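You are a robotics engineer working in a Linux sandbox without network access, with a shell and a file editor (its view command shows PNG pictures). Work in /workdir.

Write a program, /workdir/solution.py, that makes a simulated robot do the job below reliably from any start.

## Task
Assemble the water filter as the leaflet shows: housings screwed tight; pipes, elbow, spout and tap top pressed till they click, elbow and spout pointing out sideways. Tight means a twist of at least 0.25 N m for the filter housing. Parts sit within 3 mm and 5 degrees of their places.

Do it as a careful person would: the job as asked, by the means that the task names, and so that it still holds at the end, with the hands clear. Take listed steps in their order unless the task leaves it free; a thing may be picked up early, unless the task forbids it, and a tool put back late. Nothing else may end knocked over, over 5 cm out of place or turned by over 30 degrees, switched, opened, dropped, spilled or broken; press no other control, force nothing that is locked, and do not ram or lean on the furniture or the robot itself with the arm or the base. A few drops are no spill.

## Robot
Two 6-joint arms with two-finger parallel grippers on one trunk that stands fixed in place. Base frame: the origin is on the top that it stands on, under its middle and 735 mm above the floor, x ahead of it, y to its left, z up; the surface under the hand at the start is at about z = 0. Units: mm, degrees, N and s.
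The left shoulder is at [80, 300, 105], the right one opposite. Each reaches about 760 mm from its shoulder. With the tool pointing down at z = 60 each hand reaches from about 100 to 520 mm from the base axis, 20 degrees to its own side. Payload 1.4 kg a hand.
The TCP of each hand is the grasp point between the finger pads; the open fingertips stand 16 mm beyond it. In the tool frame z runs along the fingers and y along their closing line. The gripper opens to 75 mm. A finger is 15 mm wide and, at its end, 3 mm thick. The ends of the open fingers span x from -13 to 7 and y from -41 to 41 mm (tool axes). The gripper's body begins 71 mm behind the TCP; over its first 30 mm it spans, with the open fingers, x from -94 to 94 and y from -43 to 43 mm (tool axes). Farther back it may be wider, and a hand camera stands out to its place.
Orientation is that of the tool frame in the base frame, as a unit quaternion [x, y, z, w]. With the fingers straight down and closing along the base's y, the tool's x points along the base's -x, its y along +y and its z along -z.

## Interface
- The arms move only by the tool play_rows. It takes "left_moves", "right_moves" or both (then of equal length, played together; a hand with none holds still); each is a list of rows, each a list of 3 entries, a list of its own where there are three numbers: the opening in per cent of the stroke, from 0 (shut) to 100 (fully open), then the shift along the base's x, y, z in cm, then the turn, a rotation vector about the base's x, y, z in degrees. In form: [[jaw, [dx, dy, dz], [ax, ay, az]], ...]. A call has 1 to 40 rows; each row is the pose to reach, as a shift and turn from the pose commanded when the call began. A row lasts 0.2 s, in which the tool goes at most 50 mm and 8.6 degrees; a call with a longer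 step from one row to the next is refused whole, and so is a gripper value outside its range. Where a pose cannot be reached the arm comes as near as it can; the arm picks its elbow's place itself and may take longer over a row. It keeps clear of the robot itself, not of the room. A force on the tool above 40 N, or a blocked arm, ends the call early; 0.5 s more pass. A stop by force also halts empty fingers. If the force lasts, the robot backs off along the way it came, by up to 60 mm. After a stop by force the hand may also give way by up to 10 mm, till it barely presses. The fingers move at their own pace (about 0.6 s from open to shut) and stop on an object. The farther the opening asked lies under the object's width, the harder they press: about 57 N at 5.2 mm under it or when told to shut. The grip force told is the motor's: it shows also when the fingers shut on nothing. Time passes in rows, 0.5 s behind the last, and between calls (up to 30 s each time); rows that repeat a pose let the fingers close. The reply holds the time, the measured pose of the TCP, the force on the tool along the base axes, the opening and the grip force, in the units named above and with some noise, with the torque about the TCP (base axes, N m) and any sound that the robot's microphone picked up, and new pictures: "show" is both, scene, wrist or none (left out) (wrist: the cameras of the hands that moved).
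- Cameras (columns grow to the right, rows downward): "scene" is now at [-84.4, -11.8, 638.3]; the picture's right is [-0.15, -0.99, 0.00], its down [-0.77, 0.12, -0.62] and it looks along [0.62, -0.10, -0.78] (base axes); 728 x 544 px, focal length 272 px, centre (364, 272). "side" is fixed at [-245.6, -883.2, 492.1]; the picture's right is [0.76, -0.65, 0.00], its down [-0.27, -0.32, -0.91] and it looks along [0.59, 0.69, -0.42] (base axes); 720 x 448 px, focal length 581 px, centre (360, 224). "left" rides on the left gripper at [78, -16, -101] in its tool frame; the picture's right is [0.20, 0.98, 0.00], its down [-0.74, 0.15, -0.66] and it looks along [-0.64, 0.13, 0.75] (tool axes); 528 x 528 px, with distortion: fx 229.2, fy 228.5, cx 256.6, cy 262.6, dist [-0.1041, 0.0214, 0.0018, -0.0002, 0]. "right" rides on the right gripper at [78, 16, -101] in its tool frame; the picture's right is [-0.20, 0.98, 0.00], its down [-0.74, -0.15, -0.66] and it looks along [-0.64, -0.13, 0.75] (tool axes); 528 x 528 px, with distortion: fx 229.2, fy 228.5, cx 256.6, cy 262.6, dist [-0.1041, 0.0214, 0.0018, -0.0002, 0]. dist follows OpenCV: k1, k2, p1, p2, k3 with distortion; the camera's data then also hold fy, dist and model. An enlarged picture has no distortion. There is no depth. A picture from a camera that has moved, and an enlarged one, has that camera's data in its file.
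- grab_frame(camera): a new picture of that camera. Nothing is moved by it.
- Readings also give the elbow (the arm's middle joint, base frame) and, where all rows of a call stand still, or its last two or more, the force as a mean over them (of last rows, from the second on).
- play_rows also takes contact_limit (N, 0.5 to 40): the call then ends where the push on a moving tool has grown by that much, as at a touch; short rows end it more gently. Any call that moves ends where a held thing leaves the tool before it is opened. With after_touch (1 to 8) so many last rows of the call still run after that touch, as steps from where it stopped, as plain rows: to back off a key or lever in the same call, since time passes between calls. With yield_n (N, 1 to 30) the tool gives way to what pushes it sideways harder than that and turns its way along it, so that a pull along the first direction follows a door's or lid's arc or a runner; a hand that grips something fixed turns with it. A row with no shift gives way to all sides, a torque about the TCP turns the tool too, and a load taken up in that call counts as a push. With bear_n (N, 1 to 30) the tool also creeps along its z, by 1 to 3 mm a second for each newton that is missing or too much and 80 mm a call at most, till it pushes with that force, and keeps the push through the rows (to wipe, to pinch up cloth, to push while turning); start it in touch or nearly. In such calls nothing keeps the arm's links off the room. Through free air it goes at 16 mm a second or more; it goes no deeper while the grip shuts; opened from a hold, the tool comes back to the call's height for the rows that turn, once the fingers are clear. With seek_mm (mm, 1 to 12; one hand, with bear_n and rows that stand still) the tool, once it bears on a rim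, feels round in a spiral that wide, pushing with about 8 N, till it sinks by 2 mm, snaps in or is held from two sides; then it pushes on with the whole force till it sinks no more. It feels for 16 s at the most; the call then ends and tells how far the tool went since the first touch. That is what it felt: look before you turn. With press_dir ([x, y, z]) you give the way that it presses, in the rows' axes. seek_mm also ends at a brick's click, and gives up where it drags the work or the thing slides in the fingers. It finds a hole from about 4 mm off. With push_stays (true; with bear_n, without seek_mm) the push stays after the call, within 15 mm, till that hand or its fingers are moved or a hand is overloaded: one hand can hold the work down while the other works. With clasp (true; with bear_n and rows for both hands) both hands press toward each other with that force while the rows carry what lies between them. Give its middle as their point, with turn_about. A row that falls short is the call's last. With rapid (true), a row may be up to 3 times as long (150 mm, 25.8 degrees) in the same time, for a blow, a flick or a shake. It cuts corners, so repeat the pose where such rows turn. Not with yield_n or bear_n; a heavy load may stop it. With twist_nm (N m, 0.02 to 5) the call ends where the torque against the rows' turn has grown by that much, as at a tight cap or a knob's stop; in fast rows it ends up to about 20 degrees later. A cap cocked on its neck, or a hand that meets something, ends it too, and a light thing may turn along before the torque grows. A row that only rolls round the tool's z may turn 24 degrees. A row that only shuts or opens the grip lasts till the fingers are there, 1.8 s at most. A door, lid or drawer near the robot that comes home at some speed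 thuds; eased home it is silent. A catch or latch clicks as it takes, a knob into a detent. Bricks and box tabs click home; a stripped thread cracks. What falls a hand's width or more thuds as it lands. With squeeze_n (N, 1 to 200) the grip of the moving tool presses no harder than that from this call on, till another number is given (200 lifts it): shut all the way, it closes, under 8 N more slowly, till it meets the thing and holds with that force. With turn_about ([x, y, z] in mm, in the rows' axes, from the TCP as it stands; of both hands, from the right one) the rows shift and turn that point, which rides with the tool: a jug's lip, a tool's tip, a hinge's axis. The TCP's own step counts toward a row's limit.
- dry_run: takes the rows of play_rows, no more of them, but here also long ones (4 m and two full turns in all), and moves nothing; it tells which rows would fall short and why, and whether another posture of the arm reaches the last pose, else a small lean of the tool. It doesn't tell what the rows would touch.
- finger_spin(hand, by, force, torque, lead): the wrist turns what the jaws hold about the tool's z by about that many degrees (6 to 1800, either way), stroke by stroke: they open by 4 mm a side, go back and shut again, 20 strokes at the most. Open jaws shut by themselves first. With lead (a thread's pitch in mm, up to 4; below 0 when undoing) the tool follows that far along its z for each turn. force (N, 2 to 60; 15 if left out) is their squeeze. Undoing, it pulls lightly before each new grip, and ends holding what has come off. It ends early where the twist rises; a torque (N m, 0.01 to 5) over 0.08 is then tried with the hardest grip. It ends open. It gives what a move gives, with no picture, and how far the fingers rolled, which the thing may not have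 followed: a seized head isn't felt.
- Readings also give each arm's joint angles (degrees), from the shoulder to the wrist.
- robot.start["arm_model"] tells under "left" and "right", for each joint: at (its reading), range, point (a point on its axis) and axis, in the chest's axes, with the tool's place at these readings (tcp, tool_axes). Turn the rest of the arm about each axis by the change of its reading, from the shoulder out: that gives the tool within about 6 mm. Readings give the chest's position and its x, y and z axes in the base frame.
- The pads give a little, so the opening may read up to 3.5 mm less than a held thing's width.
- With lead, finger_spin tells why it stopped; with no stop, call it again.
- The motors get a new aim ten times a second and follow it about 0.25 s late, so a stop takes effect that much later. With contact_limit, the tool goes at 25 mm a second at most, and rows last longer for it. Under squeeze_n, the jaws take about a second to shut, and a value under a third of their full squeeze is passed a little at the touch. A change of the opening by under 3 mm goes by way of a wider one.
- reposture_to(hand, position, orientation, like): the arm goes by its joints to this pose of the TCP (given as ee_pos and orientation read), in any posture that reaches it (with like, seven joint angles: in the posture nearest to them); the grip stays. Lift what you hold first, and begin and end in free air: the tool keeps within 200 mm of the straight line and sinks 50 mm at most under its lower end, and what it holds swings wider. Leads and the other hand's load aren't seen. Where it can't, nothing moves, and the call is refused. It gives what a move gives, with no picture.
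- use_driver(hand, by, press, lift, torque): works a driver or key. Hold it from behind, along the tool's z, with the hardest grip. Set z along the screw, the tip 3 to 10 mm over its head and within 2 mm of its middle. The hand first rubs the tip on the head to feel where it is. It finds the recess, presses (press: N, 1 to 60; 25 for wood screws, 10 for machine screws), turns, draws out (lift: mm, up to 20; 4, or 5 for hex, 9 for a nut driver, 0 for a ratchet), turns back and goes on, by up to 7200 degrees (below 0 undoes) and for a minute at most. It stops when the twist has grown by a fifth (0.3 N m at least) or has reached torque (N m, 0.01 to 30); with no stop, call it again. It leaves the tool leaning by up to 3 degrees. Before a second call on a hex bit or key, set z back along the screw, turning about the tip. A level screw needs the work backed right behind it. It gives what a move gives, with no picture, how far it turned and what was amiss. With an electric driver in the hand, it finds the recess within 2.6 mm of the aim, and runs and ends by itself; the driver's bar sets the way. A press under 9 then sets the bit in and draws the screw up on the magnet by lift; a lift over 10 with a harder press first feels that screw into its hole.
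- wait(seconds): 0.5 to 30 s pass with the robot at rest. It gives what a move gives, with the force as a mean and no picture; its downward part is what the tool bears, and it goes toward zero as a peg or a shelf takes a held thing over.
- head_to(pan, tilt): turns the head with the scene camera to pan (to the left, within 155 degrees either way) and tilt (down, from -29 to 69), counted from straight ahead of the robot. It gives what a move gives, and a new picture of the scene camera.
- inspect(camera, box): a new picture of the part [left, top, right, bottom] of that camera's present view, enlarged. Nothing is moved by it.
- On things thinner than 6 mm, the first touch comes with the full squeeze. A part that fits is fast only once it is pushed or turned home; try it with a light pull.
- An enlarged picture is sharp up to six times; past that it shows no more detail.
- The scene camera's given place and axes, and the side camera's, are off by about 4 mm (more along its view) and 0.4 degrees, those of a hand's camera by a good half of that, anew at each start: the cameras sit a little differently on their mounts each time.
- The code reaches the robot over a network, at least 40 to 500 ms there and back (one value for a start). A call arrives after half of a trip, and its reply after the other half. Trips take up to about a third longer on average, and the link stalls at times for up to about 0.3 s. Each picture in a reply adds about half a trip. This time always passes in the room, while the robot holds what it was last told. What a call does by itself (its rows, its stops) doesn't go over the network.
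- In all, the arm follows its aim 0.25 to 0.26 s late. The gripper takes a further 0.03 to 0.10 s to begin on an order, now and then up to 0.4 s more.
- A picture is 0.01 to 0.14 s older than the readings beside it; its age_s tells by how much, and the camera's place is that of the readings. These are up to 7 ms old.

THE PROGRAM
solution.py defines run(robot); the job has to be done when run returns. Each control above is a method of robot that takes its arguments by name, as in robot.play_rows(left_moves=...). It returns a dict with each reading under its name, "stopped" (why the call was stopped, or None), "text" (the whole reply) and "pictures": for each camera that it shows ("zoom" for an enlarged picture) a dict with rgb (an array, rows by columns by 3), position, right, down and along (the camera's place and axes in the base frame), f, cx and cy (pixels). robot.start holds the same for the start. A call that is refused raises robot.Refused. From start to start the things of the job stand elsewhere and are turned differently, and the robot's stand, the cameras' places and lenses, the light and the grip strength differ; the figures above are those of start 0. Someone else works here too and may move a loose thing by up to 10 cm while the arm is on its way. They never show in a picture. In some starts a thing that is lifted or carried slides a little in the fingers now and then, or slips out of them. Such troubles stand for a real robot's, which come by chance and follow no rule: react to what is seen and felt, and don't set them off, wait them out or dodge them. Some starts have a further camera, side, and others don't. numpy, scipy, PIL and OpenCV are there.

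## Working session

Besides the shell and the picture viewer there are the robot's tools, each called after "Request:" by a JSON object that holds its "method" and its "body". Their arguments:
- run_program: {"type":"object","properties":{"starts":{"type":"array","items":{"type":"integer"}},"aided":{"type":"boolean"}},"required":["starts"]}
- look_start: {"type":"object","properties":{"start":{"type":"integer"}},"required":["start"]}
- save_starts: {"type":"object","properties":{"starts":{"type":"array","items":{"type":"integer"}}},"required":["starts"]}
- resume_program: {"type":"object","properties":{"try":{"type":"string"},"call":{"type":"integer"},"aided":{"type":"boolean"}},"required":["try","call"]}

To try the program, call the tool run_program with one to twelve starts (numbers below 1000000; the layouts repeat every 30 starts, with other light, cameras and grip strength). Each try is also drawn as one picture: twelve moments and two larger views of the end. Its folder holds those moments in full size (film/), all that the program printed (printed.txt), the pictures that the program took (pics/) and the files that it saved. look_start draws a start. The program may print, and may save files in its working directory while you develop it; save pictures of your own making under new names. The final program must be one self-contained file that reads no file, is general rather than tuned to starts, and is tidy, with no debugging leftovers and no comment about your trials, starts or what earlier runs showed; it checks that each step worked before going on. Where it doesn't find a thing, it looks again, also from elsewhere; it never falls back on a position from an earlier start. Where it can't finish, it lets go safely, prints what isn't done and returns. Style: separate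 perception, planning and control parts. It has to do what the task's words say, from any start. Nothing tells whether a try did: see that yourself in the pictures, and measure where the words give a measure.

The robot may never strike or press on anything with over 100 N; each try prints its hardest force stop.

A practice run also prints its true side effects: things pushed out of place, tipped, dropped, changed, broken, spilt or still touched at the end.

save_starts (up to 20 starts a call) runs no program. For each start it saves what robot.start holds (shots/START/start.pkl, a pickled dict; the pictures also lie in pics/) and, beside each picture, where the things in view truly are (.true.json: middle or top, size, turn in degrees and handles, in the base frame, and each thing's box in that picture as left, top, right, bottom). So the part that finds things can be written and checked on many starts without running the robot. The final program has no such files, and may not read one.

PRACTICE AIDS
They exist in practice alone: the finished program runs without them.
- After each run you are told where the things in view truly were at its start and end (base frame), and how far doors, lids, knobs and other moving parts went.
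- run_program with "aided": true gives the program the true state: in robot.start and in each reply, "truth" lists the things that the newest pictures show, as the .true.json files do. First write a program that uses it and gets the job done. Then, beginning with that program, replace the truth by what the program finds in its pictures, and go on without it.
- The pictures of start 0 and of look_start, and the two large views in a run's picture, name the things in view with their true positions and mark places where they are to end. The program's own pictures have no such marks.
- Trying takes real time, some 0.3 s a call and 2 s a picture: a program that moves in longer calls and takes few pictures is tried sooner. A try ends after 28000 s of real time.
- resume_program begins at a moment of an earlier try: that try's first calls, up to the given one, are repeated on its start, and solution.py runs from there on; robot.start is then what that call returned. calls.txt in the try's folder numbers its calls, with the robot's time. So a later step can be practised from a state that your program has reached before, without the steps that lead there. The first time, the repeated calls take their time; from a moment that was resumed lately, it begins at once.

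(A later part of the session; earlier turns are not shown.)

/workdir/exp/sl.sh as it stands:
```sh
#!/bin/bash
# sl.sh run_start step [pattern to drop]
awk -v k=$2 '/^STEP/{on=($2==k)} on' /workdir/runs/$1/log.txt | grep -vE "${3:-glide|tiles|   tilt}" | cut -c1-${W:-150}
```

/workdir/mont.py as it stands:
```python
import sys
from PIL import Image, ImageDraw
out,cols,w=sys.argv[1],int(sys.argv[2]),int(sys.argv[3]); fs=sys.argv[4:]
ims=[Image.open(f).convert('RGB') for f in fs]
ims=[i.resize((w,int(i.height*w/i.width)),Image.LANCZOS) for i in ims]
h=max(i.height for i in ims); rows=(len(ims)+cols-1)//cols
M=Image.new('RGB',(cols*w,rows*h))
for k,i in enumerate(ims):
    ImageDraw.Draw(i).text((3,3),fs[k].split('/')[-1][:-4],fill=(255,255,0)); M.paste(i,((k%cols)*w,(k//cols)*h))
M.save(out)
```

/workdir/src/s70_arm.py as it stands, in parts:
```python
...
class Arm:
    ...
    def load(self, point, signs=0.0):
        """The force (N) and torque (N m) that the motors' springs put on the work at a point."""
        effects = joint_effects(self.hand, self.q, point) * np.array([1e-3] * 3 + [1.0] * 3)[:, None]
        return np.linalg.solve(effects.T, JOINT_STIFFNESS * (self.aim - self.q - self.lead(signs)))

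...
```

```bash
cd /workdir; for s in 0 1 2 3 4 5 6 7 8 9 15 17; do echo "== $s"; awk '/^STEP/{st=$2; t=$0; sub(/.* t /,"",t); sub(/ .*/,"",t); T[st]=t} /TROUBLE/{m=$0; sub(/ *TROUBLE /,"",m); sub(/\[call.*/,"",m); m=substr(m,1,48); c[st": "m]++} END{for(k in c) printf "%s x%d\n", k, c[k]}' runs/015_start$s/log.txt | sort -n | tr '\n' '|'; echo; done
```

```text
== 0
6: there is no way to bring the top guide to its pl x1|10: the fingers met something on their way  x1|14: the elbow is not to be seen in the fingers  x2|16: the fingers met something on their way  x2|16: the spout does not go in  x1|16: there is no way to bring the spout to its place  x1|17: there is no free way for the right arm  x1|
== 1
8: the top guide is not where it was  x1|12: the link pipe is not where it was  x1|14: the elbow is not where it was  x3|14: the fingers did not close on the part  x2|
== 2
13: the link pipe does not go in  x1|13: the link pipe is not to be seen in the fingers  x1|14: the fingers met something on their way  x1|14: the right arm was stopped: stopped in row 3 (rig x3|
== 3
4: the fingers met something on their way  x1|14: the elbow cannot be brought to its place  x2|14: there is no way to bring the elbow to its place  x4|
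== 4
5: the right arm fell short of a pose  x1|8: the top guide has moved in the fingers  x1|14: the elbow is not to be seen in the fingers  x3|15: the trim ring does not go in  x2|16: the spout is not where it was  x9|
== 5
: there is no free way for the left arm  x1|2: the fingers met something on their way  x1|8: the top guide cannot be brought to its place  x2|8: there is no way to bring the top guide to its pl x7|11: no housing is to be found  x1|16: there is no way to bring the spout to its place  x1|17: the tap top does not go in  x1|
== 6
4: the black carbon cartridge cannot be brought to  x1|7: the fingers did not close on the part  x6|7: the top guide cannot be brought to its place  x1|7: there is no way to bring the top guide to its pl x2|8: the fingers did not close on the part  x1|8: the top guide is not where it was  x3|9: the base is not where it was  x1|10: the housing is not where it was  x2|11: the base is not where it was  x2|11: the housing does not go in  x1|11: the left arm was stopped: stopped in row 25 (lef x1|14: the fingers did not close on the part  x1|14: there is no place to look from  x8|15: the trim ring does not go in  x2|15: the trim ring has moved in the fingers  x1|
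== 7
3: the left arm fell short of a pose  x1|8: the fingers did not close on the part  x1|8: the fingers met something on their way  x1|8: the top guide is not where it was  x4|14: the elbow is not to be seen in the fingers  x1|14: the fingers met something on their way  x1|14: the right arm fell short of a pose  x2|15: the trim ring cannot be brought to its place  x1|15: there is no place to look from  x7|15: there is no way to bring the trim ring to its pl x1|16: the spout does not go in  x1|16: there is no way to bring the spout to its place  x1|17: the fingers met something on their way  x3|17: the tap top does not go in  x1|
== 8
14: the elbow is not to be seen in the fingers  x1|14: the elbow is not where it was  x2|14: the fingers met something on their way  x1|15: the trim ring does not sit in its place  x1|15: there is no way to bring the trim ring to its pl x1|16: the spout has moved in the fingers  x1|16: there is no way to bring the spout to its place  x1|
== 9
7: the top guide is not where it was  x1|16: the spout is not where it was  x1|
== 15
3: the fingers did not close on the part  x1|6: there is no way to bring the top guide to its pl x9|14: the elbow cannot be brought to its place  x1|15: there is no way to bring the trim ring to its pl x9|17: there is no free way for the right arm  x1|
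== 17
8: the top guide does not sit in its place  x1|8: the top guide is not where it was  x6|11: the base is not to be seen  x1|11: the housing is not to be seen in the fingers  x2|13: the right arm was stopped: stopped in row 18 (ri x1|14: the elbow is not to be seen in the fingers  x3|14: the fingers met something on their way  x1|15: the trim ring is not where it was  x6|15: there is no way to bring the trim ring to its pl x3|
```

```bash
cd /workdir; W=140 exp/sl.sh 015_start4 15 'glide|tiles|   tilt|   sight|survey' | head -70; echo ......; W=140 exp/sl.sh 015_start4 16 'glide|tiles|   tilt' | head -50
```

```text
STEP 15 trim ring [call 797 t 1815 cpu 140 mem 308]
  leg right 3.02 final tilt 10 > 38 w 40.00 at [369.2 -552.4 15.7] [call 797 t 1815 cpu 141 mem 308]
   look prior 0.75 98.03 ((0.74 87.69))
   part moved [-1.05 -3.15 -0.77] 5.22
   gripped 38.50 of 40.00
   held 0.70 [0.77 -0.61 -1.78] [-0.65 -2.90 -0.43] #242
  onward 1.17 final [375.5 -231.7 58.8] [0.00 0.00 -1.00]
   held 0.70 [0.31 -0.42 -0.80] [-0.85 0.92 -0.54] #243
  at [1.46 -1.63 23.3]
   held 0.63 [-0.17 0.28 0.20] [0.00 -0.55 0.01] #245
  at [-1.34 -1.40 17.6]
  entered [1.23 0.08 10.5] of 12.80
  push 3.50 [0.23 -0.26 9.98] read [3.90 -2.80 5.50] 38.50
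  down [-0.05 0.33 8.83]
  push 5.00 [0.63 -0.21 7.93] read [-0.80 -1.90 8.10] 38.30
  push 5.00 [0.94 0.15 7.81] read [1.30 -1.40 7.80] 38.30
   held 0.61 [0.37 -0.23 -0.17] [-0.22 0.24 -0.14] #247
  at [0.57 0.75 17.0]
  entered [-0.05 -0.22 11.2] of 12.80
  push 3.50 [1.40 0.27 9.87] read [1.60 -0.20 6.30] 38.30
  down [-0.11 -0.40 9.21]
  push 5.00 [0.89 -0.28 8.77] read [0.20 -0.60 6.90] 38.30
   held 0.58 [0.03 0.01 -0.18] [-0.19 -0.19 -0.12] #249
  at [-0.31 0.11 16.6]
  entered [1.42 0.03 10.8] of 12.80
  push 3.50 [-0.30 -0.27 10.1] read [3.60 -2.70 4.70] 38.30
  down [-0.47 -0.33 9.68]
  push 5.00 [-0.32 -0.21 8.36] read [-0.20 -1.00 8.40] 38.30
  push 5.00 [-0.21 -0.27 8.35] read [1.00 -0.60 7.70] 38.30
   held 0.60 [0.07 0.30 -0.04] [-0.27 0.36 -0.16] #251
  at [1.33 0.29 17.7]
  entered [0.17 0.65 12.9] of 12.80
  push 3.50 [0.66 0.24 9.75] read [-3.60 2.50 4.00] 38.30
  down [0.83 0.11 9.13]
  push 5.00 [0.85 -0.02 8.80] read [-0.60 0.60 6.40] 38.30
   held 0.61 [-0.00 0.05 0.01] [0.03 -0.19 0.02] #253
  at [-1.00 -0.35 18.5]
  entered [-2.86 -1.14 15.3] of 12.80
  push 3.50 [-0.47 -0.33 14.4] read [2.60 1.10 5.10] 38.30
  push 3.50 [0.38 -0.09 10.6] read [5.00 -1.60 3.10] 38.30
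   held 0.59 [0.05 -0.04 -0.20] [0.00 -0.09 0.00] #255
  at [-1.52 0.95 18.2]
  entered [0.18 0.34 11.3] of 12.80
  push 3.50 [0.61 0.38 10.3] read [-3.00 0.20 5.40] 38.30
  push 3.50 [-0.51 0.66 10.5] read [4.70 -4.00 6.30] 38.30
   held 0.67 [0.27 0.03 -0.16] [-0.23 0.63 -0.15] #257
  at [1.19 -0.25 17.5]
  entered [0.25 0.48 11.4] of 12.80
  push 3.50 [1.77 -0.47 10.2] read [3.10 0.30 3.60] 38.30
  down [1.47 0.04 9.25]
  push 5.00 [0.70 -0.11 9.30] read [1.20 -0.80 7.70] 38.30
 TROUBLE the trim ring does not go in [call 863 t 1931 cpu 144 mem 308]
   held 0.66 [-1.78 -0.01 1.27] [2.45 -1.02 1.55] #267
  onward 7.89 stop [175.0 -172.2 1.74] [-0.09 0.00 1.00]
   held 0.72 [-0.04 -0.00 0.16] [-0.01 0.38 -0.00] #268
  leg right 1.68 final tilt 0 > 0 w 40.00 at [176.9 -173.5 5.75] [call 885 t 1968 cpu 146 mem 308]
   look prior 0.68 86.55 ((0.69 91.34) (0.69 90.67))
   part moved [1.01 -1.50 0.60] 0.56
   gripped 38.30 of 40.00
   held 0.63 [-0.32 -0.90 -0.11] [-0.02 -0.34 0.08] #270
  onward 0.04 final [376.3 -232.1 47.7] [-0.01 -0.00 1.00]
   held 0.56 [0.87 0.23 -1.81] [-0.40 1.71 -0.02] #271
  at [-3.12 1.21 24.6]
   held 0.53 [0.32 -0.03 0.20] [-0.29 0.57 0.01] #273
  at [0.68 1.25 17.4]
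  entered [-0.43 -0.05 11.2] of 12.80
  push 3.50 [-0.68 -0.56 10.7] read [2.90 1.00 7.30] 38.30
  push 3.50 [-0.63 -0.35 10.5] read [-0.30 -0.70 7.80] 38.30
   held 0.51 [-0.03 0.01 0.07] [-0.24 0.05 0.01] #275
  at [1.04 -0.42 16.7]
......
STEP 16 spout [call 968 t 2122 cpu 154 mem 308]
  leg right 16.44 stop tilt 62 > 60 w 24.00 at [250.0 -7.08 79.9] [call 968 t 2122 cpu 155 mem 402]
   look prior 0.24 -25.60 ()
   not there #297
   look prior 0.21 -29.54 ()
   not there #298
 TROUBLE the spout is not where it was [call 972 t 2134 cpu 156 mem 402]
survey (tap[183,-339,11]0.81 trim[176,37,6]0.65 spou[249,-6,81]0.47) missing ()
  leg right 16.44 stop tilt 62 > 60 w 24.00 at [249.0 -6.48 81.3] [call 984 t 2143 cpu 163 mem 402]
   look prior 0.21 -31.53 ((0.30 0.34))
   sight 0.31 chi 1 [-1.06 -7.00 0.36] [0.64 0.56 0.92] #307
   part moved [-3.53 -20.4 -22.8] 134.06
  leg right 17.90 stop tilt 53 > 61 w 10.00 at [245.5 -26.9 58.5] [call 986 t 2159 cpu 164 mem 402]
   look prior 0.18 -41.66 ((0.43 26.07))
   sight 0.57 chi 0 [0.63 0.31 0.39] [-0.49 -1.44 -0.89] #308
   part moved [14.6 149.3 -16.8] 137.48
  leg left 8.12 final tilt 35 > 60 w 10.00 at [260.1 122.4 41.7] [call 988 t 2165 cpu 165 mem 402]
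   look prior 0.07 -101.21 ()
   not there #309
   look prior 0.08 -119.54 ()
   not there #310
 TROUBLE the spout is not where it was [call 994 t 2186 cpu 165 mem 402]
survey (tap[183,-339,11]0.81 trim[176,37,6]0.65 spou[261,-17,63]0.41) missing ()
  leg left 6.08 final tilt 65 > 75 w 10.00 at [260.5 -17.1 63.2] [call 1006 t 2196 cpu 173 mem 402]
   look prior 0.15 -60.73 ((0.54 40.56) (0.42 19.97))
   sight 0.53 chi 0 [-1.29 0.18 0.12] [-0.09 -0.18 -0.08] #319
   part moved [239.1 -45.2 -8.65] 127.06
  leg right 10.07 final tilt 30 > 90 w 10.00 at [499.6 -62.3 54.6] [call 1008 t 2213 cpu 173 mem 402]
   look prior 0.02 -78.10 ()
   not there #320
   look prior 0.02 -134.26 ()
   not there #321
 TROUBLE the spout is not where it was [call 1013 t 2226 cpu 174 mem 402]
survey (tap[183,-339,11]0.81 trim[176,37,6]0.65 spou[253,-28,72]0.39) missing ()
  leg right 13.03 stop tilt 55 > 39 w 10.00 at [253.5 -27.9 71.8] [call 1025 t 2233 cpu 182 mem 402]
   look prior 0.12 -52.76 ((0.31 2.74))
   sight 0.28 chi 0 [-1.30 -0.59 -0.47] [0.29 1.00 0.54] #330
   part moved [-23.0 517.1 -59.7] 109.85
  leg left 23.52 stop tilt 28 > 21 w 10.00 at [230.5 489.2 12.2] [call 1027 t 2252 cpu 183 mem 402]
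   look prior 0.05 -106.67 ()
   not there #331
   look prior 0.01 -134.37 ()
   not there #332
 TROUBLE the spout is not where it was [call 1032 t 2271 cpu 183 mem 402]
survey (tap[183,-339,11]0.81 trim[176,37,6]0.65 spou[249,-6,81]0.47) missing ()
  leg right 16.44 stop tilt 62 > 60 w 24.00 at [249.1 -6.43 81.1] [call 1044 t 2279 cpu 190 mem 402]
   look prior 0.26 -11.59 ()
   not there #341
   look prior 0.12 -82.37 ()
   not there #342
```

```bash
cd /workdir; python3 mont.py v/m.png 3 440 runs/015_start4/dbg/{242,245,247,297,307,308}.jpg; grep -E "^survey" runs/015_start4/log.txt | head -1 | cut -c1-900; ls runs/015_start4 | head -30; grep -n "^TRUTH" runs/015_start4/log.txt | cut -c1-900
```

```text
survey (hous[500,271,73]0.59 hous[507,23,74]0.57 hous[431,169,74]0.56 oran[150,172,17]0.82 seal[268,-407,22]0.90 seal[268,-322,22]0.88 elbo[472,-246,18]0.68 link[493,-524,29]0.71 link[265,-588,17]0.64 tap[183,-339,11]0.81 whit[189,317,50]0.78 blac[469,-171,61]0.91 spou[223,-481,46]0.54 trim[369,-552,16]0.65 top[164,95,11]0.81 top[252,326,24]0.66 top[326,370,12]0.60 seal[268,-498,37]0.58) missing ()
calls.txt
ck
dbg
film
film.png
log.txt
pics
printed.txt
solution.py
1069:TRUTH base (350.00 -97.00 43.00) -90.00 0 | cartr [-24, 27, 54] y-16 t0 | pipe [18, -44, 22] y-180 t0 | pipe [-67, -44, 22] y1 t0 | ring [-133, -169, -37] y-43 t0 | housi [-25, 27, 68] y-131 t0 | housi [60, 27, 68] y121 t0 | housi [-110, 27, 68] y-1 t0 | guide [-25, 27, 106] y-17 t0 | guide [61, 27, 106] y140 t0 | guide [-109, 27, 106] y-144 t0 | cartr [61, 27, 54] y141 t180 | ring [-25, 26, 6] y60 t0 | ring [-109, 27, 6] y45 t0 | ring [61, 28, 7] y-1 t0 | cartr [-109, 27, 54] y-82 t0
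```

View /workdir/v/m.png

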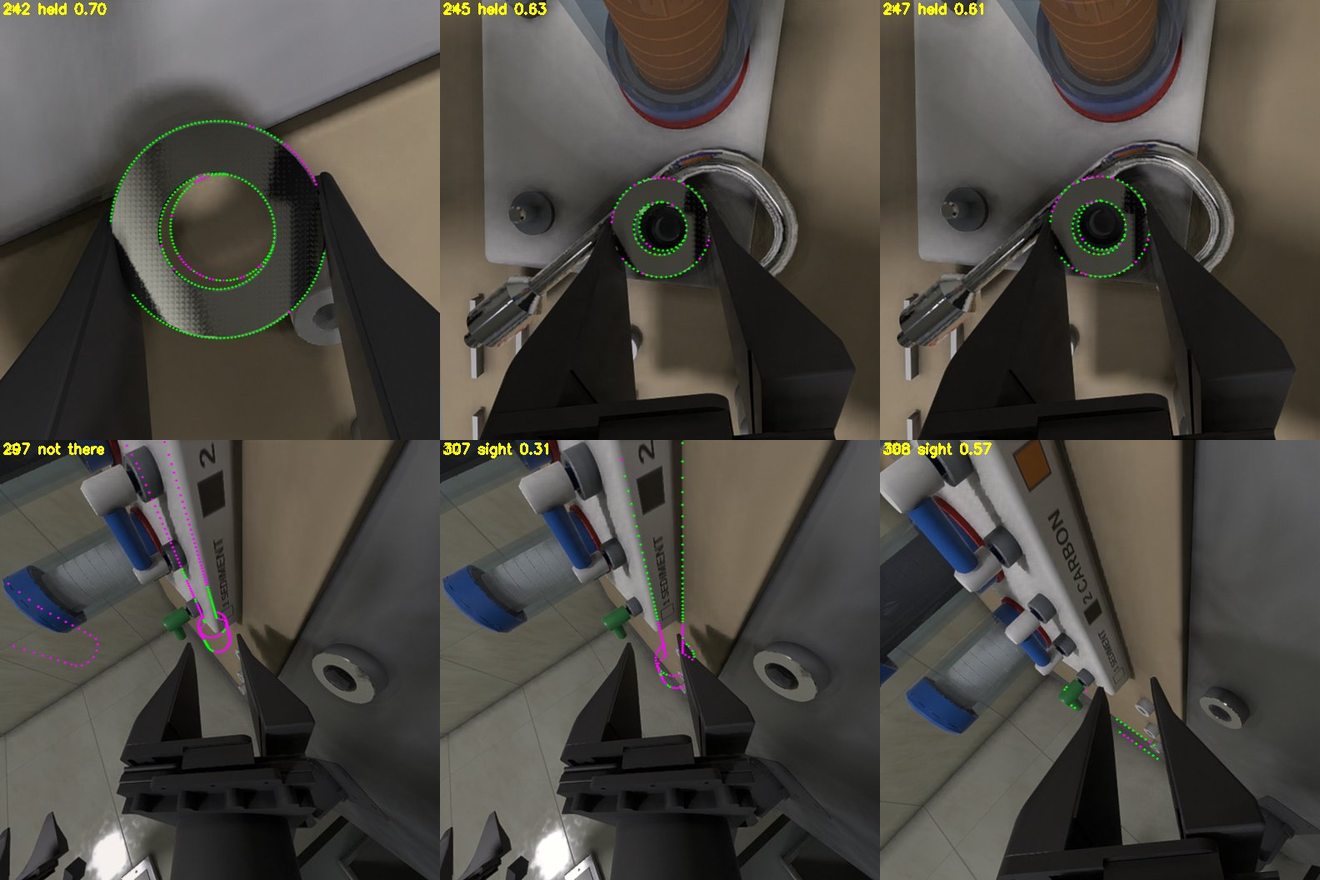

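```bash
cd /workdir; ls shots | tr '\n' ' '; python3 - <<'E'
import json,glob
for s in range(20):
    fs=glob.glob(f'shots/{s}/pics/*.true.json')+glob.glob(f'shots/{s}/*.true.json')
    seen={}
    for f in fs:
        d=json.load(open(f))
        th=d['things'] if isinstance(d,dict) and 'things' in d else d
        for e in th:
            if isinstance(e,dict) and any(k in e.get('name','') for k in('spout',)): seen[e['name']]=e
    print(s,[(n,e.get('centre'),e.get('size'),e.get('yaw'),e.get('tilt')) for n,e in seen.items()])
E
grep -nE "^survey|^STEP" runs/015_start4/log.txt | grep -oE "^[0-9]+:STEP [0-9]+|spou\[[^]]*\][0-9.]*" | tr '\n' ' '
```

```text
0 1 10 11 12 13 14 15 16 17 18 19 2 3 4 5 6 7 8 9 0 []
1 []
2 []
3 []
4 []
5 []
6 []
7 []
8 []
9 []
10 []
11 []
12 []
13 []
14 []
15 []
16 []
17 []
18 []
19 []
spou[223,-481,46]0.54 3:STEP 0 32:STEP 1 56:STEP 2 86:STEP 3 110:STEP 4 133:STEP 5 spou[250,-7,80]0.46 166:STEP 6 241:STEP 7 275:STEP 8 spou[250,-7,80]0.46 362:STEP 9 438:STEP 10 519:STEP 11 617:STEP 12 642:STEP 13 669:STEP 14 spou[250,-7,80]0.46 spou[250,-7,80]0.46 spou[250,-7,80]0.46 spou[250,-7,80]0.46 768:STEP 15 spou[250,-7,80]0.46 spou[250,-7,80]0.46 932:STEP 16 spou[249,-6,81]0.47 spou[261,-17,63]0.41 spou[253,-28,72]0.39 spou[249,-6,81]0.47 spou[252,-76,74]0.33 spou[253,19,72]0.39 spou[253,19,72]0.39 spou[253,-28,73]0.39 1045:STEP 17 
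```

```bash
cd /workdir; sed -n 133,166p runs/015_start4/log.txt | grep -v glide | cut -c1-200; python3 mont.py v/m.png 2 660 runs/015_start4/pics/000_scene.png runs/015_start4/dbg/{001,002,003,004,005,006,007,008}.jpg >/dev/null; ls runs/015_start4/pics | head -20; ls runs/015_start4/film
```

```text
STEP 5 orange resin cartridge [call 124 t 289 cpu 39 mem 307]
  leg right 3.37 final tilt 33 > 60 w 36.00 at [149.5 171.9 17.2] [call 124 t 289 cpu 40 mem 307]
   look prior 0.86 145.41 ((0.86 144.14) (0.86 143.79))
   tilt 5.00 0.07
   sight 0.75 chi 0 [-1.20 -0.09 0.60] [0.02 0.33 -0.04] #56
   part moved [-2.57 -1.79 2.43] 0.74
   TEXT 127 (right hand out of reach, approached as far as the arm can: row 5 (row 5: the arm would meet the robot's body; short by 8.0 mm and 0.0 degrees))
 TROUBLE the right arm fell short of a pose [call 128 t 300 cpu 40 mem 307]
   tiles #57
survey (hous[500,271,73]0.59 hous[507,23,74]0.57 hous[431,169,74]0.56 oran[147,170,20]0.82 link[493,-524,29]0.71 link[265,-588,17]0.64 tap[183,-339,11]0.81 trim[369,-552,16]0.65 top[164,95,11]0.81 top
  leg right 4.61 final tilt 34 > 60 w 36.00 at [146.9 170.2 19.7] [call 140 t 310 cpu 49 mem 308]
   look prior 0.80 134.92 ((0.81 135.89))
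   tilt 5.00 0.06
   sight 0.76 chi 0 [0.79 -0.21 0.49] [0.03 -0.02 -0.09] #65
   part moved [-1.49 1.41 0.15] 0.50
   gripped 34.70 of 36.00
   held 0.80 [-0.06 -1.05 0.38] [-0.23 -0.59 -0.35] #66
  onward 1.65 final [373.5 -158.3 48.3] [0.00 -0.01 1.00]
   held 0.63 [0.45 -0.69 1.58] [-0.00 1.80 -0.03] #67
   sight 0.58 chi 8 [-3.12 0.62 1.10] [0.13 0.12 0.14] #68
  at [-0.99 -2.59 28.7]
   held 0.62 [0.10 0.02 0.28] [0.05 0.07 0.08] #69
   sight 0.61 chi 5 [-0.25 0.58 0.32] [0.13 -0.12 0.05] #70
  at [1.78 -0.18 25.2]
  entered [-0.50 -0.07 24.1] of 24.10
  push 3.50 [-0.67 0.07 21.2] read [-1.60 4.30 2.60] 34.70
  down [-1.16 0.29 0.48]
   sight 0.72 chi 1 [-0.08 -0.47 -0.60] [-0.13 -0.08 -0.06] #71
  SITS orang 0.83 [1.03 1.02 -0.18 0.46] free 0.82 [1.19 1.04 -0.14 0.56] z 0.79 [-0.42 0.34] #72
STEP 6 top guide [call 160 t 375 cpu 51 mem 308]
000_left.json
000_left.png
000_right.json
000_right.png
000_scene.json
000_scene.png
000_side.json
000_side.png
007_scene.json
007_scene.png
008_scene.json
008_scene.png
009_zoom.json
009_zoom.png
010_zoom.json
010_zoom.png
011_zoom.json
011_zoom.png
012_zoom.json
012_zoom.png
00_0s.png
01_106s.png
02_188s.png
03_374s.png
04_726s.png
05_1069s.png
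06_1317s.png
07_1688s.png
08_2087s.png
09_2310s.png
10_2398s.png
11_2526s.png
```

View /workdir/runs/015_start4/film.png

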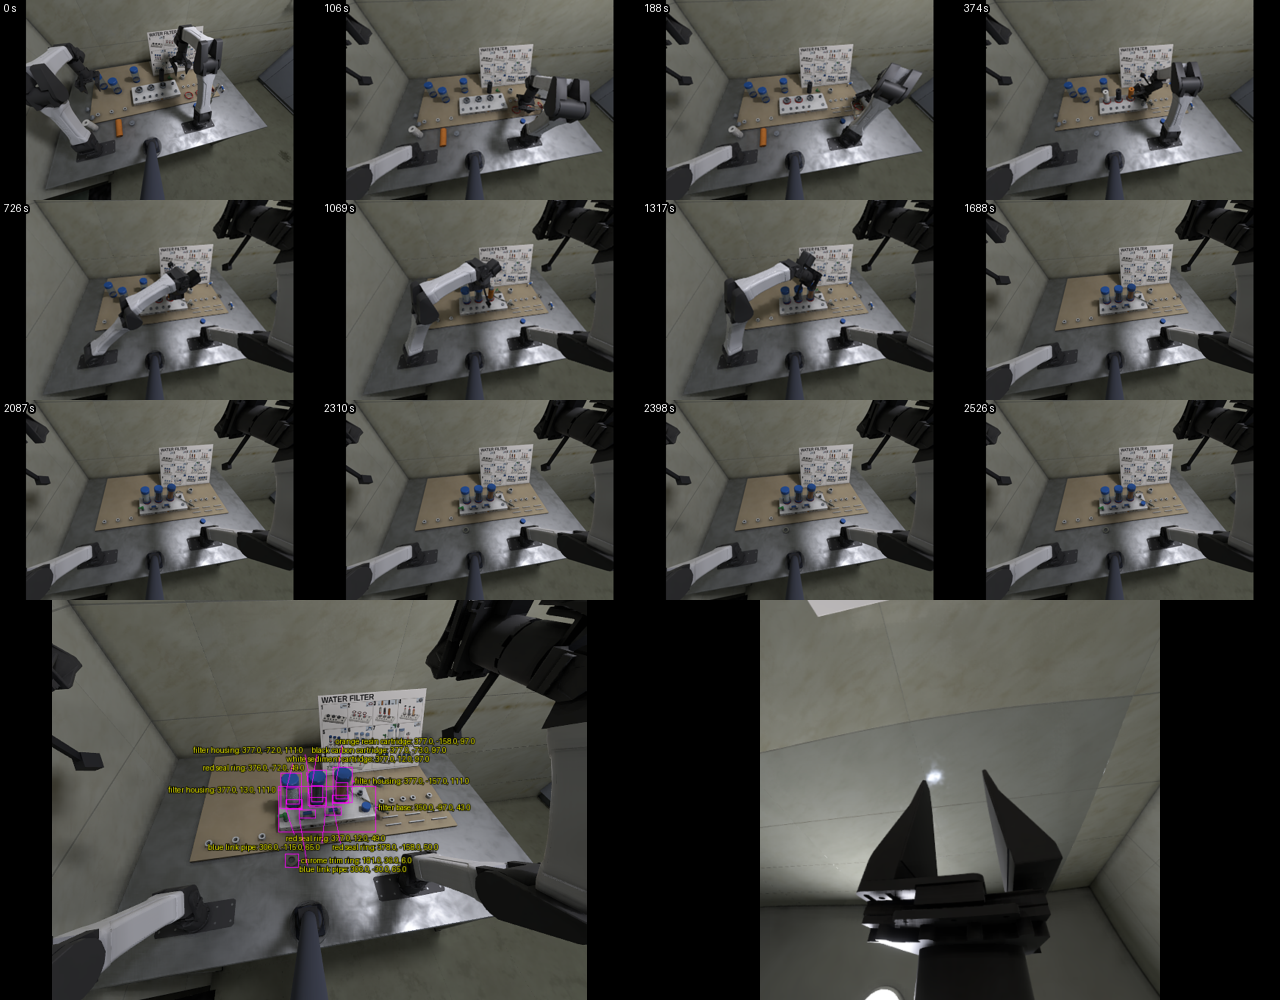

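```bash
cd /workdir; python3 mont.py v/m.png 2 660 runs/015_start4/dbg/{005,006,007,008}.jpg
```

```text
(no output)
```

View /workdir/v/m.png

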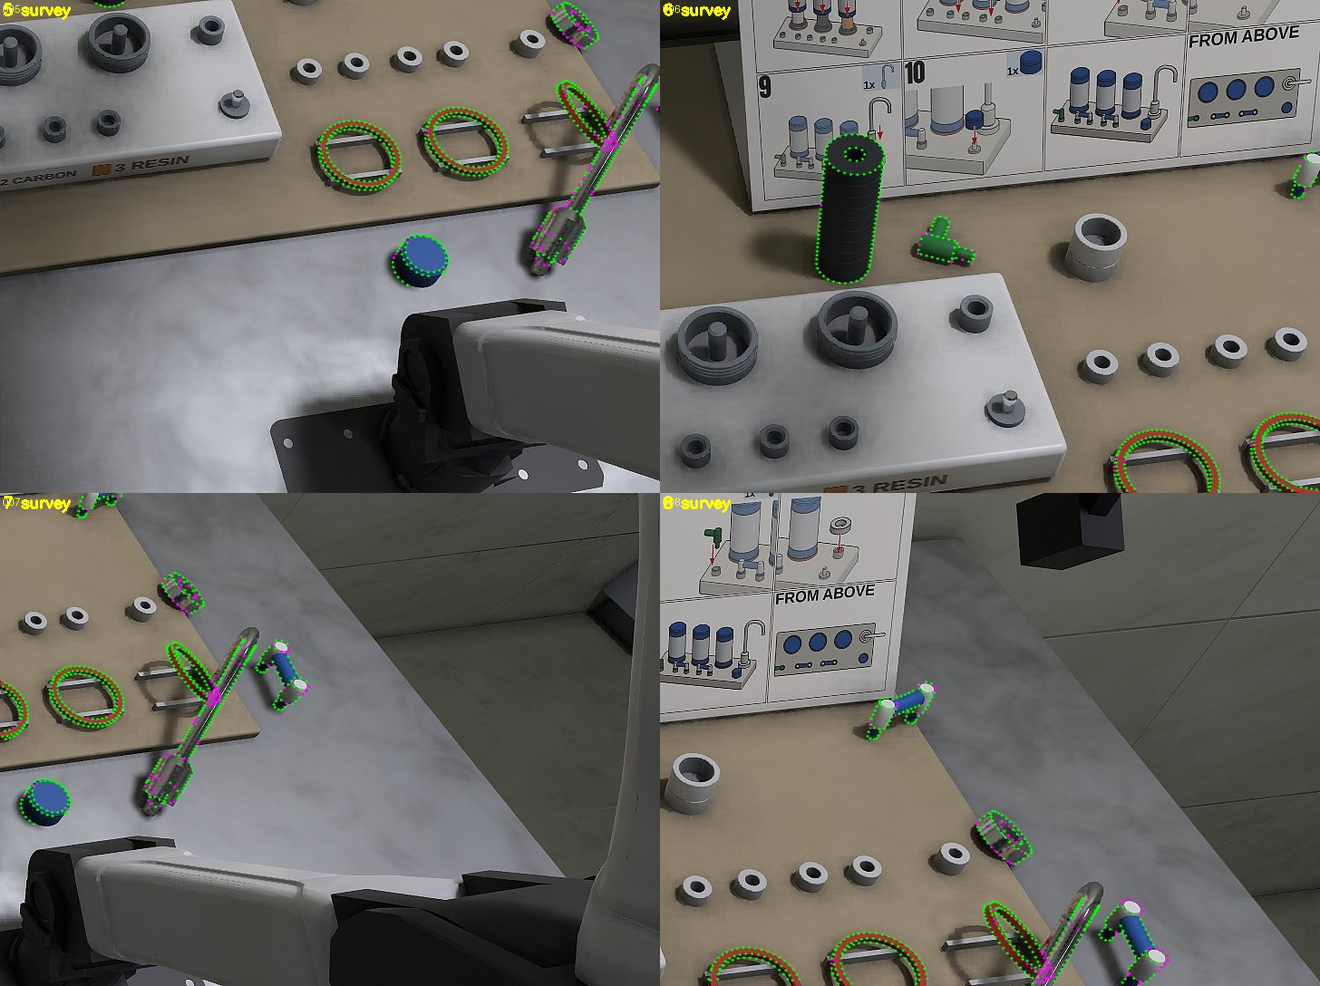

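```bash
cd /workdir; F='glide|tiles|   tilt|   sight|survey|look prior|  at |push|entered|down'; for s in 0 1; do echo "=== $s"; W=125 exp/sl.sh 015_start$s 14 "$F|part moved|gripped|held" | sed 's/\[call.* t \([0-9]*\).*/t\1/' | head -60; done
```

```text
=== 0
STEP 14 elbow t1253
  leg right 32.11 stop tilt 45 > 34 w 33.40 at [391.0 -336.4 18.3] t1253
   slipped? (0.44 0.44 0.44 0.44)
  onward 25.91 stop [363.4 149.0 48.5] [0.00 0.00 -1.00]
  leg right 40.29 stop tilt 38 > 38 w 14.40 at [353.2 145.1 30.3] t1301
  onward 36.75 stop [245.2 47.6 48.5] [0.00 0.00 -1.00]
  leg right 22.21 stop tilt 45 > 32 w 14.40 at [249.6 40.1 30.3] t1352
  onward 17.56 stop [315.1 -6.90 25.9] [-0.15 0.97 -0.18]
  leg right 17.70 stop tilt 9 > 9 w 33.40 at [325.2 10.6 18.4] t1386
  onward 27.34 stop [185.4 -423.1 9.27] [-0.01 1.00 -0.06]
  leg right 17.38 stop tilt 9 > 9 w 33.40 at [173.9 -439.6 6.44] t1426
  onward 14.91 stop [270.6 38.4 19.2] [-0.08 1.00 0.00]
  leg right 18.86 stop tilt 16 > 16 w 33.40 at [249.9 39.9 18.4] t1464
  onward 15.67 stop [414.2 3.57 19.2] [-0.08 1.00 0.00]
  leg right 29.37 stop tilt 16 > 16 w 33.40 at [415.7 24.4 18.4] t1493
  onward 27.76 stop [184.4 -423.3 13.0] [0.03 0.99 -0.16]
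  leg right 17.38 stop tilt 9 > 9 w 33.40 at [172.7 -441.2 6.44] t1536
  onward 14.84 stop [267.5 28.2 19.2] [-0.08 1.00 0.00]
  leg right 19.16 stop tilt 34 > 34 w 36.50 at [251.0 39.6 18.4] t1576
  onward 15.66 stop [432.5 13.2 19.2] [-0.08 1.00 0.00]
  leg right 29.37 stop tilt 9 > 9 w 33.40 at [415.2 24.1 18.4] t1608
   slipped? (0.29 0.29 0.22 0.23 0.16 0.16 0.24 0.19)
 TROUBLE the elbow is not to be seen in the fingers t1628
   slipped? (0.44 0.36 0.38 0.30)
  onward 14.61 stop [268.2 48.8 19.2] [-0.08 1.00 0.00]
   slipped? (0.39 0.39 0.33 0.33 0.27 0.26 0.22 0.27)
  leg right 21.87 stop tilt 23 > 69 w 33.40 at [250.2 38.9 18.4] t1651
  onward 17.07 stop [374.2 154.1 16.7] [-0.02 0.98 0.18]
  leg right 23.60 stop tilt 23 > 69 w 33.40 at [356.7 144.0 18.4] t1685
  onward 16.25 stop [173.0 -143.8 41.3] [-0.00 -0.03 1.00]
  leg right 4.85 final tilt 8 > 9 w 14.40 at [169.8 -134.5 59.6] t1717
   socketed 0.58 [-0.58 -0.20 -0.28] [-2.76 1.93 1.66] #217
   slipped? (0.32 0.32 0.26 0.26 0.24 0.16 0.22 0.26)
  onward 1.08 final [457.8 -141.1 48.1] [0.02 0.01 1.00]
   slipped? (0.30 0.30 0.25 0.25 0.22 0.21 0.11 0.20)
 TROUBLE the elbow is not to be seen in the fingers t1741
   slipped? (0.26 0.26 0.20 0.20 0.16 0.17 0.15 0.03)
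  anyhow 2.43
  onward 2.43 stop [232.7 47.9 16.9] [-0.45 0.63 0.63]
   slipped? (0.40 0.40 0.34 0.34 0.25 0.35 0.29 0.28)
  leg right 35.97 stop tilt 3 > 3 w 36.50 at [250.0 38.4 18.4] t1764
FAILED 14
=== 1
STEP 14 elbow t1659
  leg right 17.87 stop tilt 38 > 52 w 33.40 at [227.6 5.71 18.3] t1659
  leg right 25.66 stop tilt 33 > 90 w 10.40 at [193.8 32.2 7.93] t1671
   not there #216
   not there #217
 TROUBLE the elbow is not where it was t1683
  leg right 17.77 stop tilt 38 > 52 w 33.40 at [227.6 5.65 18.3] t1690
  leg right 25.43 stop tilt 31 > 90 w 10.40 at [195.8 29.0 8.43] t1704
   not there #227
   not there #228
 TROUBLE the elbow is not where it was t1717
  leg right 17.67 stop tilt 38 > 52 w 33.40 at [227.6 5.64 18.3] t1725
  leg right 25.54 stop tilt 34 > 90 w 10.40 at [189.8 36.7 7.33] t1738
   not there #238
   not there #239
 TROUBLE the elbow is not where it was t1750
  leg right 17.75 stop tilt 38 > 52 w 33.40 at [227.6 5.65 18.3] t1758
   not there #248
  leg right 21.04 stop tilt 38 > 52 w 33.40 at [223.7 5.80 19.1] t1774
  leg right 25.33 stop tilt 27 > 90 w 10.40 at [223.2 7.67 19.1] t1779
  leg right 21.90 stop tilt 37 > 52 w 33.40 at [226.4 9.77 19.0] t1786
 TROUBLE the fingers did not close on the part t1811
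  leg right 17.63 stop tilt 38 > 52 w 33.40 at [227.6 5.64 18.3] t1816
 TROUBLE the fingers did not close on the part t1844
  leg right 22.93 stop tilt 27 > 90 w 10.40 at [231.7 2.77 18.3] t1854
  onward 24.27 stop [360.6 -396.2 7.18] [-0.08 -1.00 0.00]
  leg right 15.89 stop tilt 45 > 45 w 33.40 at [340.5 -397.7 6.44] t1893
   slipped? (0.32 0.33 0.31 0.31 0.18 0.24 -0.03 -0.03)
  onward 11.96 stop [381.8 -35.8 46.5] [0.00 -0.00 1.00]
  leg right 5.06 final tilt 38 > 38 w 14.40 at [389.2 -31.2 64.4] t1929
   socketed 0.53 [-1.22 -1.34 0.95] [-3.32 2.46 -1.64] #280
   slipped? (0.44 0.45 0.45 0.46)
  onward 3.38 final [310.9 239.6 46.6] [0.00 -0.00 1.00]
   TEXT 905 (heard: snap)
  SITS elbow 0.43 [-0.37 0.34 0.49 0.25] free 0.42 [3.10 -1.71 1.59 2.51] z 0.41 [0.87 0.48] #297
```

```bash
cd /workdir; F='glide|tiles|   tilt|   sight|survey|  at |push|entered|down'; echo s1-13; W=125 exp/sl.sh 015_start1 13 "$F" | sed 's/\[call.* t \([0-9]*\).*/t\1/' | head -50; echo s17-13;  W=125 exp/sl.sh 015_start17 13 "$F" | sed 's/\[call.* t \([0-9]*\).*/t\1/' | head -50
```

```text
s1-13
STEP 13 link pipe t1354
  search [522.0 175.0 24.0] missing (link pipe) #181 t1371
  search [390.0 395.0 24.0] missing (link pipe) #182 t1375
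  search [148.0 615.0 12.0] missing (link pipe) #183 t1378
  search [193.0 -422.0 12.2] missing (link pipe) #184 t1402
  search [500.6 -428.8 12.8] missing (link pipe) #185 t1411
  search [589.0 626.8 12.5] missing (link pipe) #186 t1419
  search [209.2 -109.5 16.5] missing (link pipe) #187 t1427
  search [266.4 73.3 35.5] missing (link pipe) #188 t1439
  search [365.8 641.4 12.0] missing (link pipe) #189 t1449
  search [639.9 376.6 24.0] missing (link pipe) #190 t1463
  search [113.5 450.2 12.1] missing (link pipe) #191 t1469
  search [81.7 122.1 12.0] missing (link pipe) #192 t1485
  search [477.4 -229.3 24.0] missing (link pipe) #193 t1498
  search [304.2 262.9 36.4] missing (link pipe) #194 t1516
  search [102.4 -486.2 12.0] missing (link pipe) #195 t1530
  search [429.3 6.97 42.6] missing (link pipe) #196 t1544
  search [145.2 661.6 12.0] missing (link pipe) #197 t1566
  search [602.2 443.3 24.0] missing (link pipe) #198 t1570
  search [89.2 -120.5 12.0] missing (link pipe) #199 t1585
  search [345.8 638.3 13.2] missing (link pipe) #200 t1598
  search [469.1 143.7 30.1] missing (link pipe) #201 t1602
  search [309.1 462.6 23.2] missing (link pipe) #202 t1611
  leg right 12.82 stop tilt 15 > 0 w 53.00 at [325.0 -148.4 44.2] t1614
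   look prior 0.26 -10.79 ((0.41 26.20))
   part moved [8.83 -5.63 -13.0] 20.81
  leg right 15.65 stop tilt 5 > 0 w 53.00 at [333.8 -154.0 31.2] t1624
   look prior 0.34 9.77 ()
   look prior 0.33 7.79 ((0.38 8.83))
   part moved [3.80 0.17 11.7] 143.75
  leg right 5.06 final tilt 44 > 21 w 12.00 at [337.6 -153.8 42.9] t1643
   look prior 0.28 -3.34 ()
   not there #214
FAILED 13
s17-13
STEP 13 link pipe t1410
  leg right 11.03 stop tilt 30 > 30 w 53.00 at [417.5 -684.2 17.4] t1410
   look prior 0.12 -42.95 ((0.42 14.59))
   part moved [6.14 -4.46 -4.48] 50.17
   gripped 51.40 of 53.00
   slipped? (0.20 0.31 0.15 0.27 0.52 0.51 0.51 0.39)
   held 0.52 [4.33 0.20 -7.87] [1.83 -47.8 0.82] #242
  onward 9.15 stop [340.2 -348.4 12.0] [0.00 0.00 1.00]
   held 0.59 [0.02 0.36 -0.93] [-0.74 -2.35 -0.60] #243
  leg right 2.15 final tilt 27 > 27 w 12.00 at [341.3 -347.2 29.2] t1449
   look prior 0.13 -34.97 ()
   not there #244
   TEXT 738 (stopped in row 18 (right hand): the held thing left the tool; the commanded pose is now the measured one)
 TROUBLE the right arm was stopped: stopped in row 18 (right hand): the held thing left the tool; the commanded pose is now t
  leg right 17.00 stop tilt 22 > 23 w 34.50 at [406.1 -402.7 18.3] t1470
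   look prior 0.78 118.91 ((0.78 118.44))
   part moved [0.34 1.91 0.48] 0.50
   gripped 33.70 of 34.50
   held 0.66 [-1.08 0.51 0.77] [-2.38 -0.94 -0.49] #254
  onward 13.78 stop [370.0 80.0 18.4] [0.00 1.00 0.00]
   held 0.72 [0.66 -0.23 -0.45] [1.31 0.85 0.03] #255
  leg right 12.58 stop tilt 45 > 45 w 53.00 at [354.9 70.3 18.4] t1512
   look prior 0.53 41.32 ((0.56 45.04) (0.35 4.28))
   part moved [0.25 1.89 0.35] 0.91
   gripped 51.60 of 53.00
   held 0.45 [-1.84 0.71 -0.03] [0.92 4.70 1.51] #257
  onward 9.15 stop [160.0 -528.2 0.00] [0.00 0.00 1.00]
   held 0.56 [-0.17 -0.24 -0.70] [0.88 6.29 0.19] #258
  leg right 2.15 final tilt 27 > 27 w 12.00 at [161.3 -529.2 17.2] t1552
   look prior 0.11 -33.60 ((0.72 97.11))
   part moved [5.86 -1.76 -10.2] 90.37
   gripped 33.90 of 34.50
   held 0.71 [-1.24 0.25 1.30] [-0.44 0.11 1.81] #260
  onward 13.69 stop [370.0 80.0 18.4] [0.00 1.00 0.00]
   held 0.66 [-0.22 0.15 -0.08] [-0.32 0.27 0.02] #261
  leg right 12.59 stop tilt 45 > 45 w 53.00 at [355.7 71.5 18.4] t1594
   look prior 0.55 44.85 ((0.65 60.06))
   part moved [1.60 -0.33 0.46] 0.76
   gripped 51.50 of 53.00
   held 0.47 [-1.68 0.32 1.13] [0.83 4.22 1.18] #263
  onward 9.15 stop [160.0 -528.2 0.00] [0.00 0.00 1.00]
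   held 0.59 [-0.92 0.28 -1.32] [0.81 6.89 0.44] #264
  leg right 2.15 final tilt 27 > 27 w 12.00 at [160.0 -528.1 17.2] t1637
   look prior 0.15 -31.55 ((0.78 120.03))
   part moved [11.7 -0.25 -10.5] 90.32
  leg right 18.58 stop tilt 15 > 15 w 53.00 at [171.8 -528.4 6.77] t1642
   look prior 0.71 100.94 ((0.71 100.59) (0.38 17.76))
   part moved [1.08 1.06 -0.63] 0.41
   gripped 51.40 of 53.00
   held 0.61 [-0.93 0.12 0.01] [-0.08 0.67 0.13] #267
```

```bash
cd /workdir; python3 mont.py v/m.png 4 330 runs/015_start1/dbg/{210,211,212,213,214,215,216,247}.jpg runs/015_start17/dbg/{241,242,244,259}.jpg; grep -E "^survey" runs/015_start1/log.txt | head -1 | cut -c1-900; W=160 exp/sl.sh 015_start1 12 'glide|tiles|   tilt|   sight|survey|  at |push|entered|down' | head -20
```

```text
survey (hous[511,510,72]0.57 hous[518,273,73]0.54 hous[412,586,61]0.53 oran[203,435,49]0.85 seal[277,-127,22]0.90 seal[277,-297,22]0.87 seal[277,-212,22]0.85 elbo[228,6,18]0.73 link[198,167,17]0.66 tap[470,-255,23]0.62 whit[237,518,62]0.75 blac[531,205,61]0.92 spou[390,-170,26]0.45 trim[488,24,18]0.70 top[404,489,23]0.78 top[229,317,23]0.69 top[183,213,11]0.67) missing (link pipe)
STEP 12 link pipe [call 544 t 1202 cpu 78 mem 316]
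  leg left 16.31 stop tilt 23 > 23 w 53.00 at [329.4 -148.1 41.2] [call 544 t 1202 cpu 85 mem 316]
   look prior 0.23 -16.86 ()
   not there #145
   look prior 0.21 -21.89 ()
   not there #146
 TROUBLE the link pipe is not where it was [call 548 t 1216 cpu 86 mem 316]
  leg left 23.75 stop tilt 7 > 8 w 12.00 at [197.5 167.1 17.0] [call 560 t 1222 cpu 90 mem 316]
   look prior 0.67 79.55 ((0.67 80.60))
   part moved [-0.94 -0.28 -0.52] 0.80
   gripped 11.30 of 12.00
   slipped? (0.41 0.42 0.33 0.37)
   held 0.42 [-0.61 -0.88 -3.64] [0.83 -3.77 1.97] #156
  onward 24.05 stop [175.0 113.2 34.5] [0.00 -0.00 -1.00]
   slipped? (0.39 0.39 0.32 0.31)
   held 0.39 [0.58 -0.33 -1.04] [-0.38 -0.11 0.15] #157
  leg left 17.65 stop tilt 45 > 34 w 53.00 at [174.6 114.5 17.3] [call 575 t 1263 cpu 100 mem 316]
   look prior 0.73 111.99 ((0.72 109.63))
   part moved [1.15 -0.04 0.54] 4.74
   gripped 51.70 of 53.00
```

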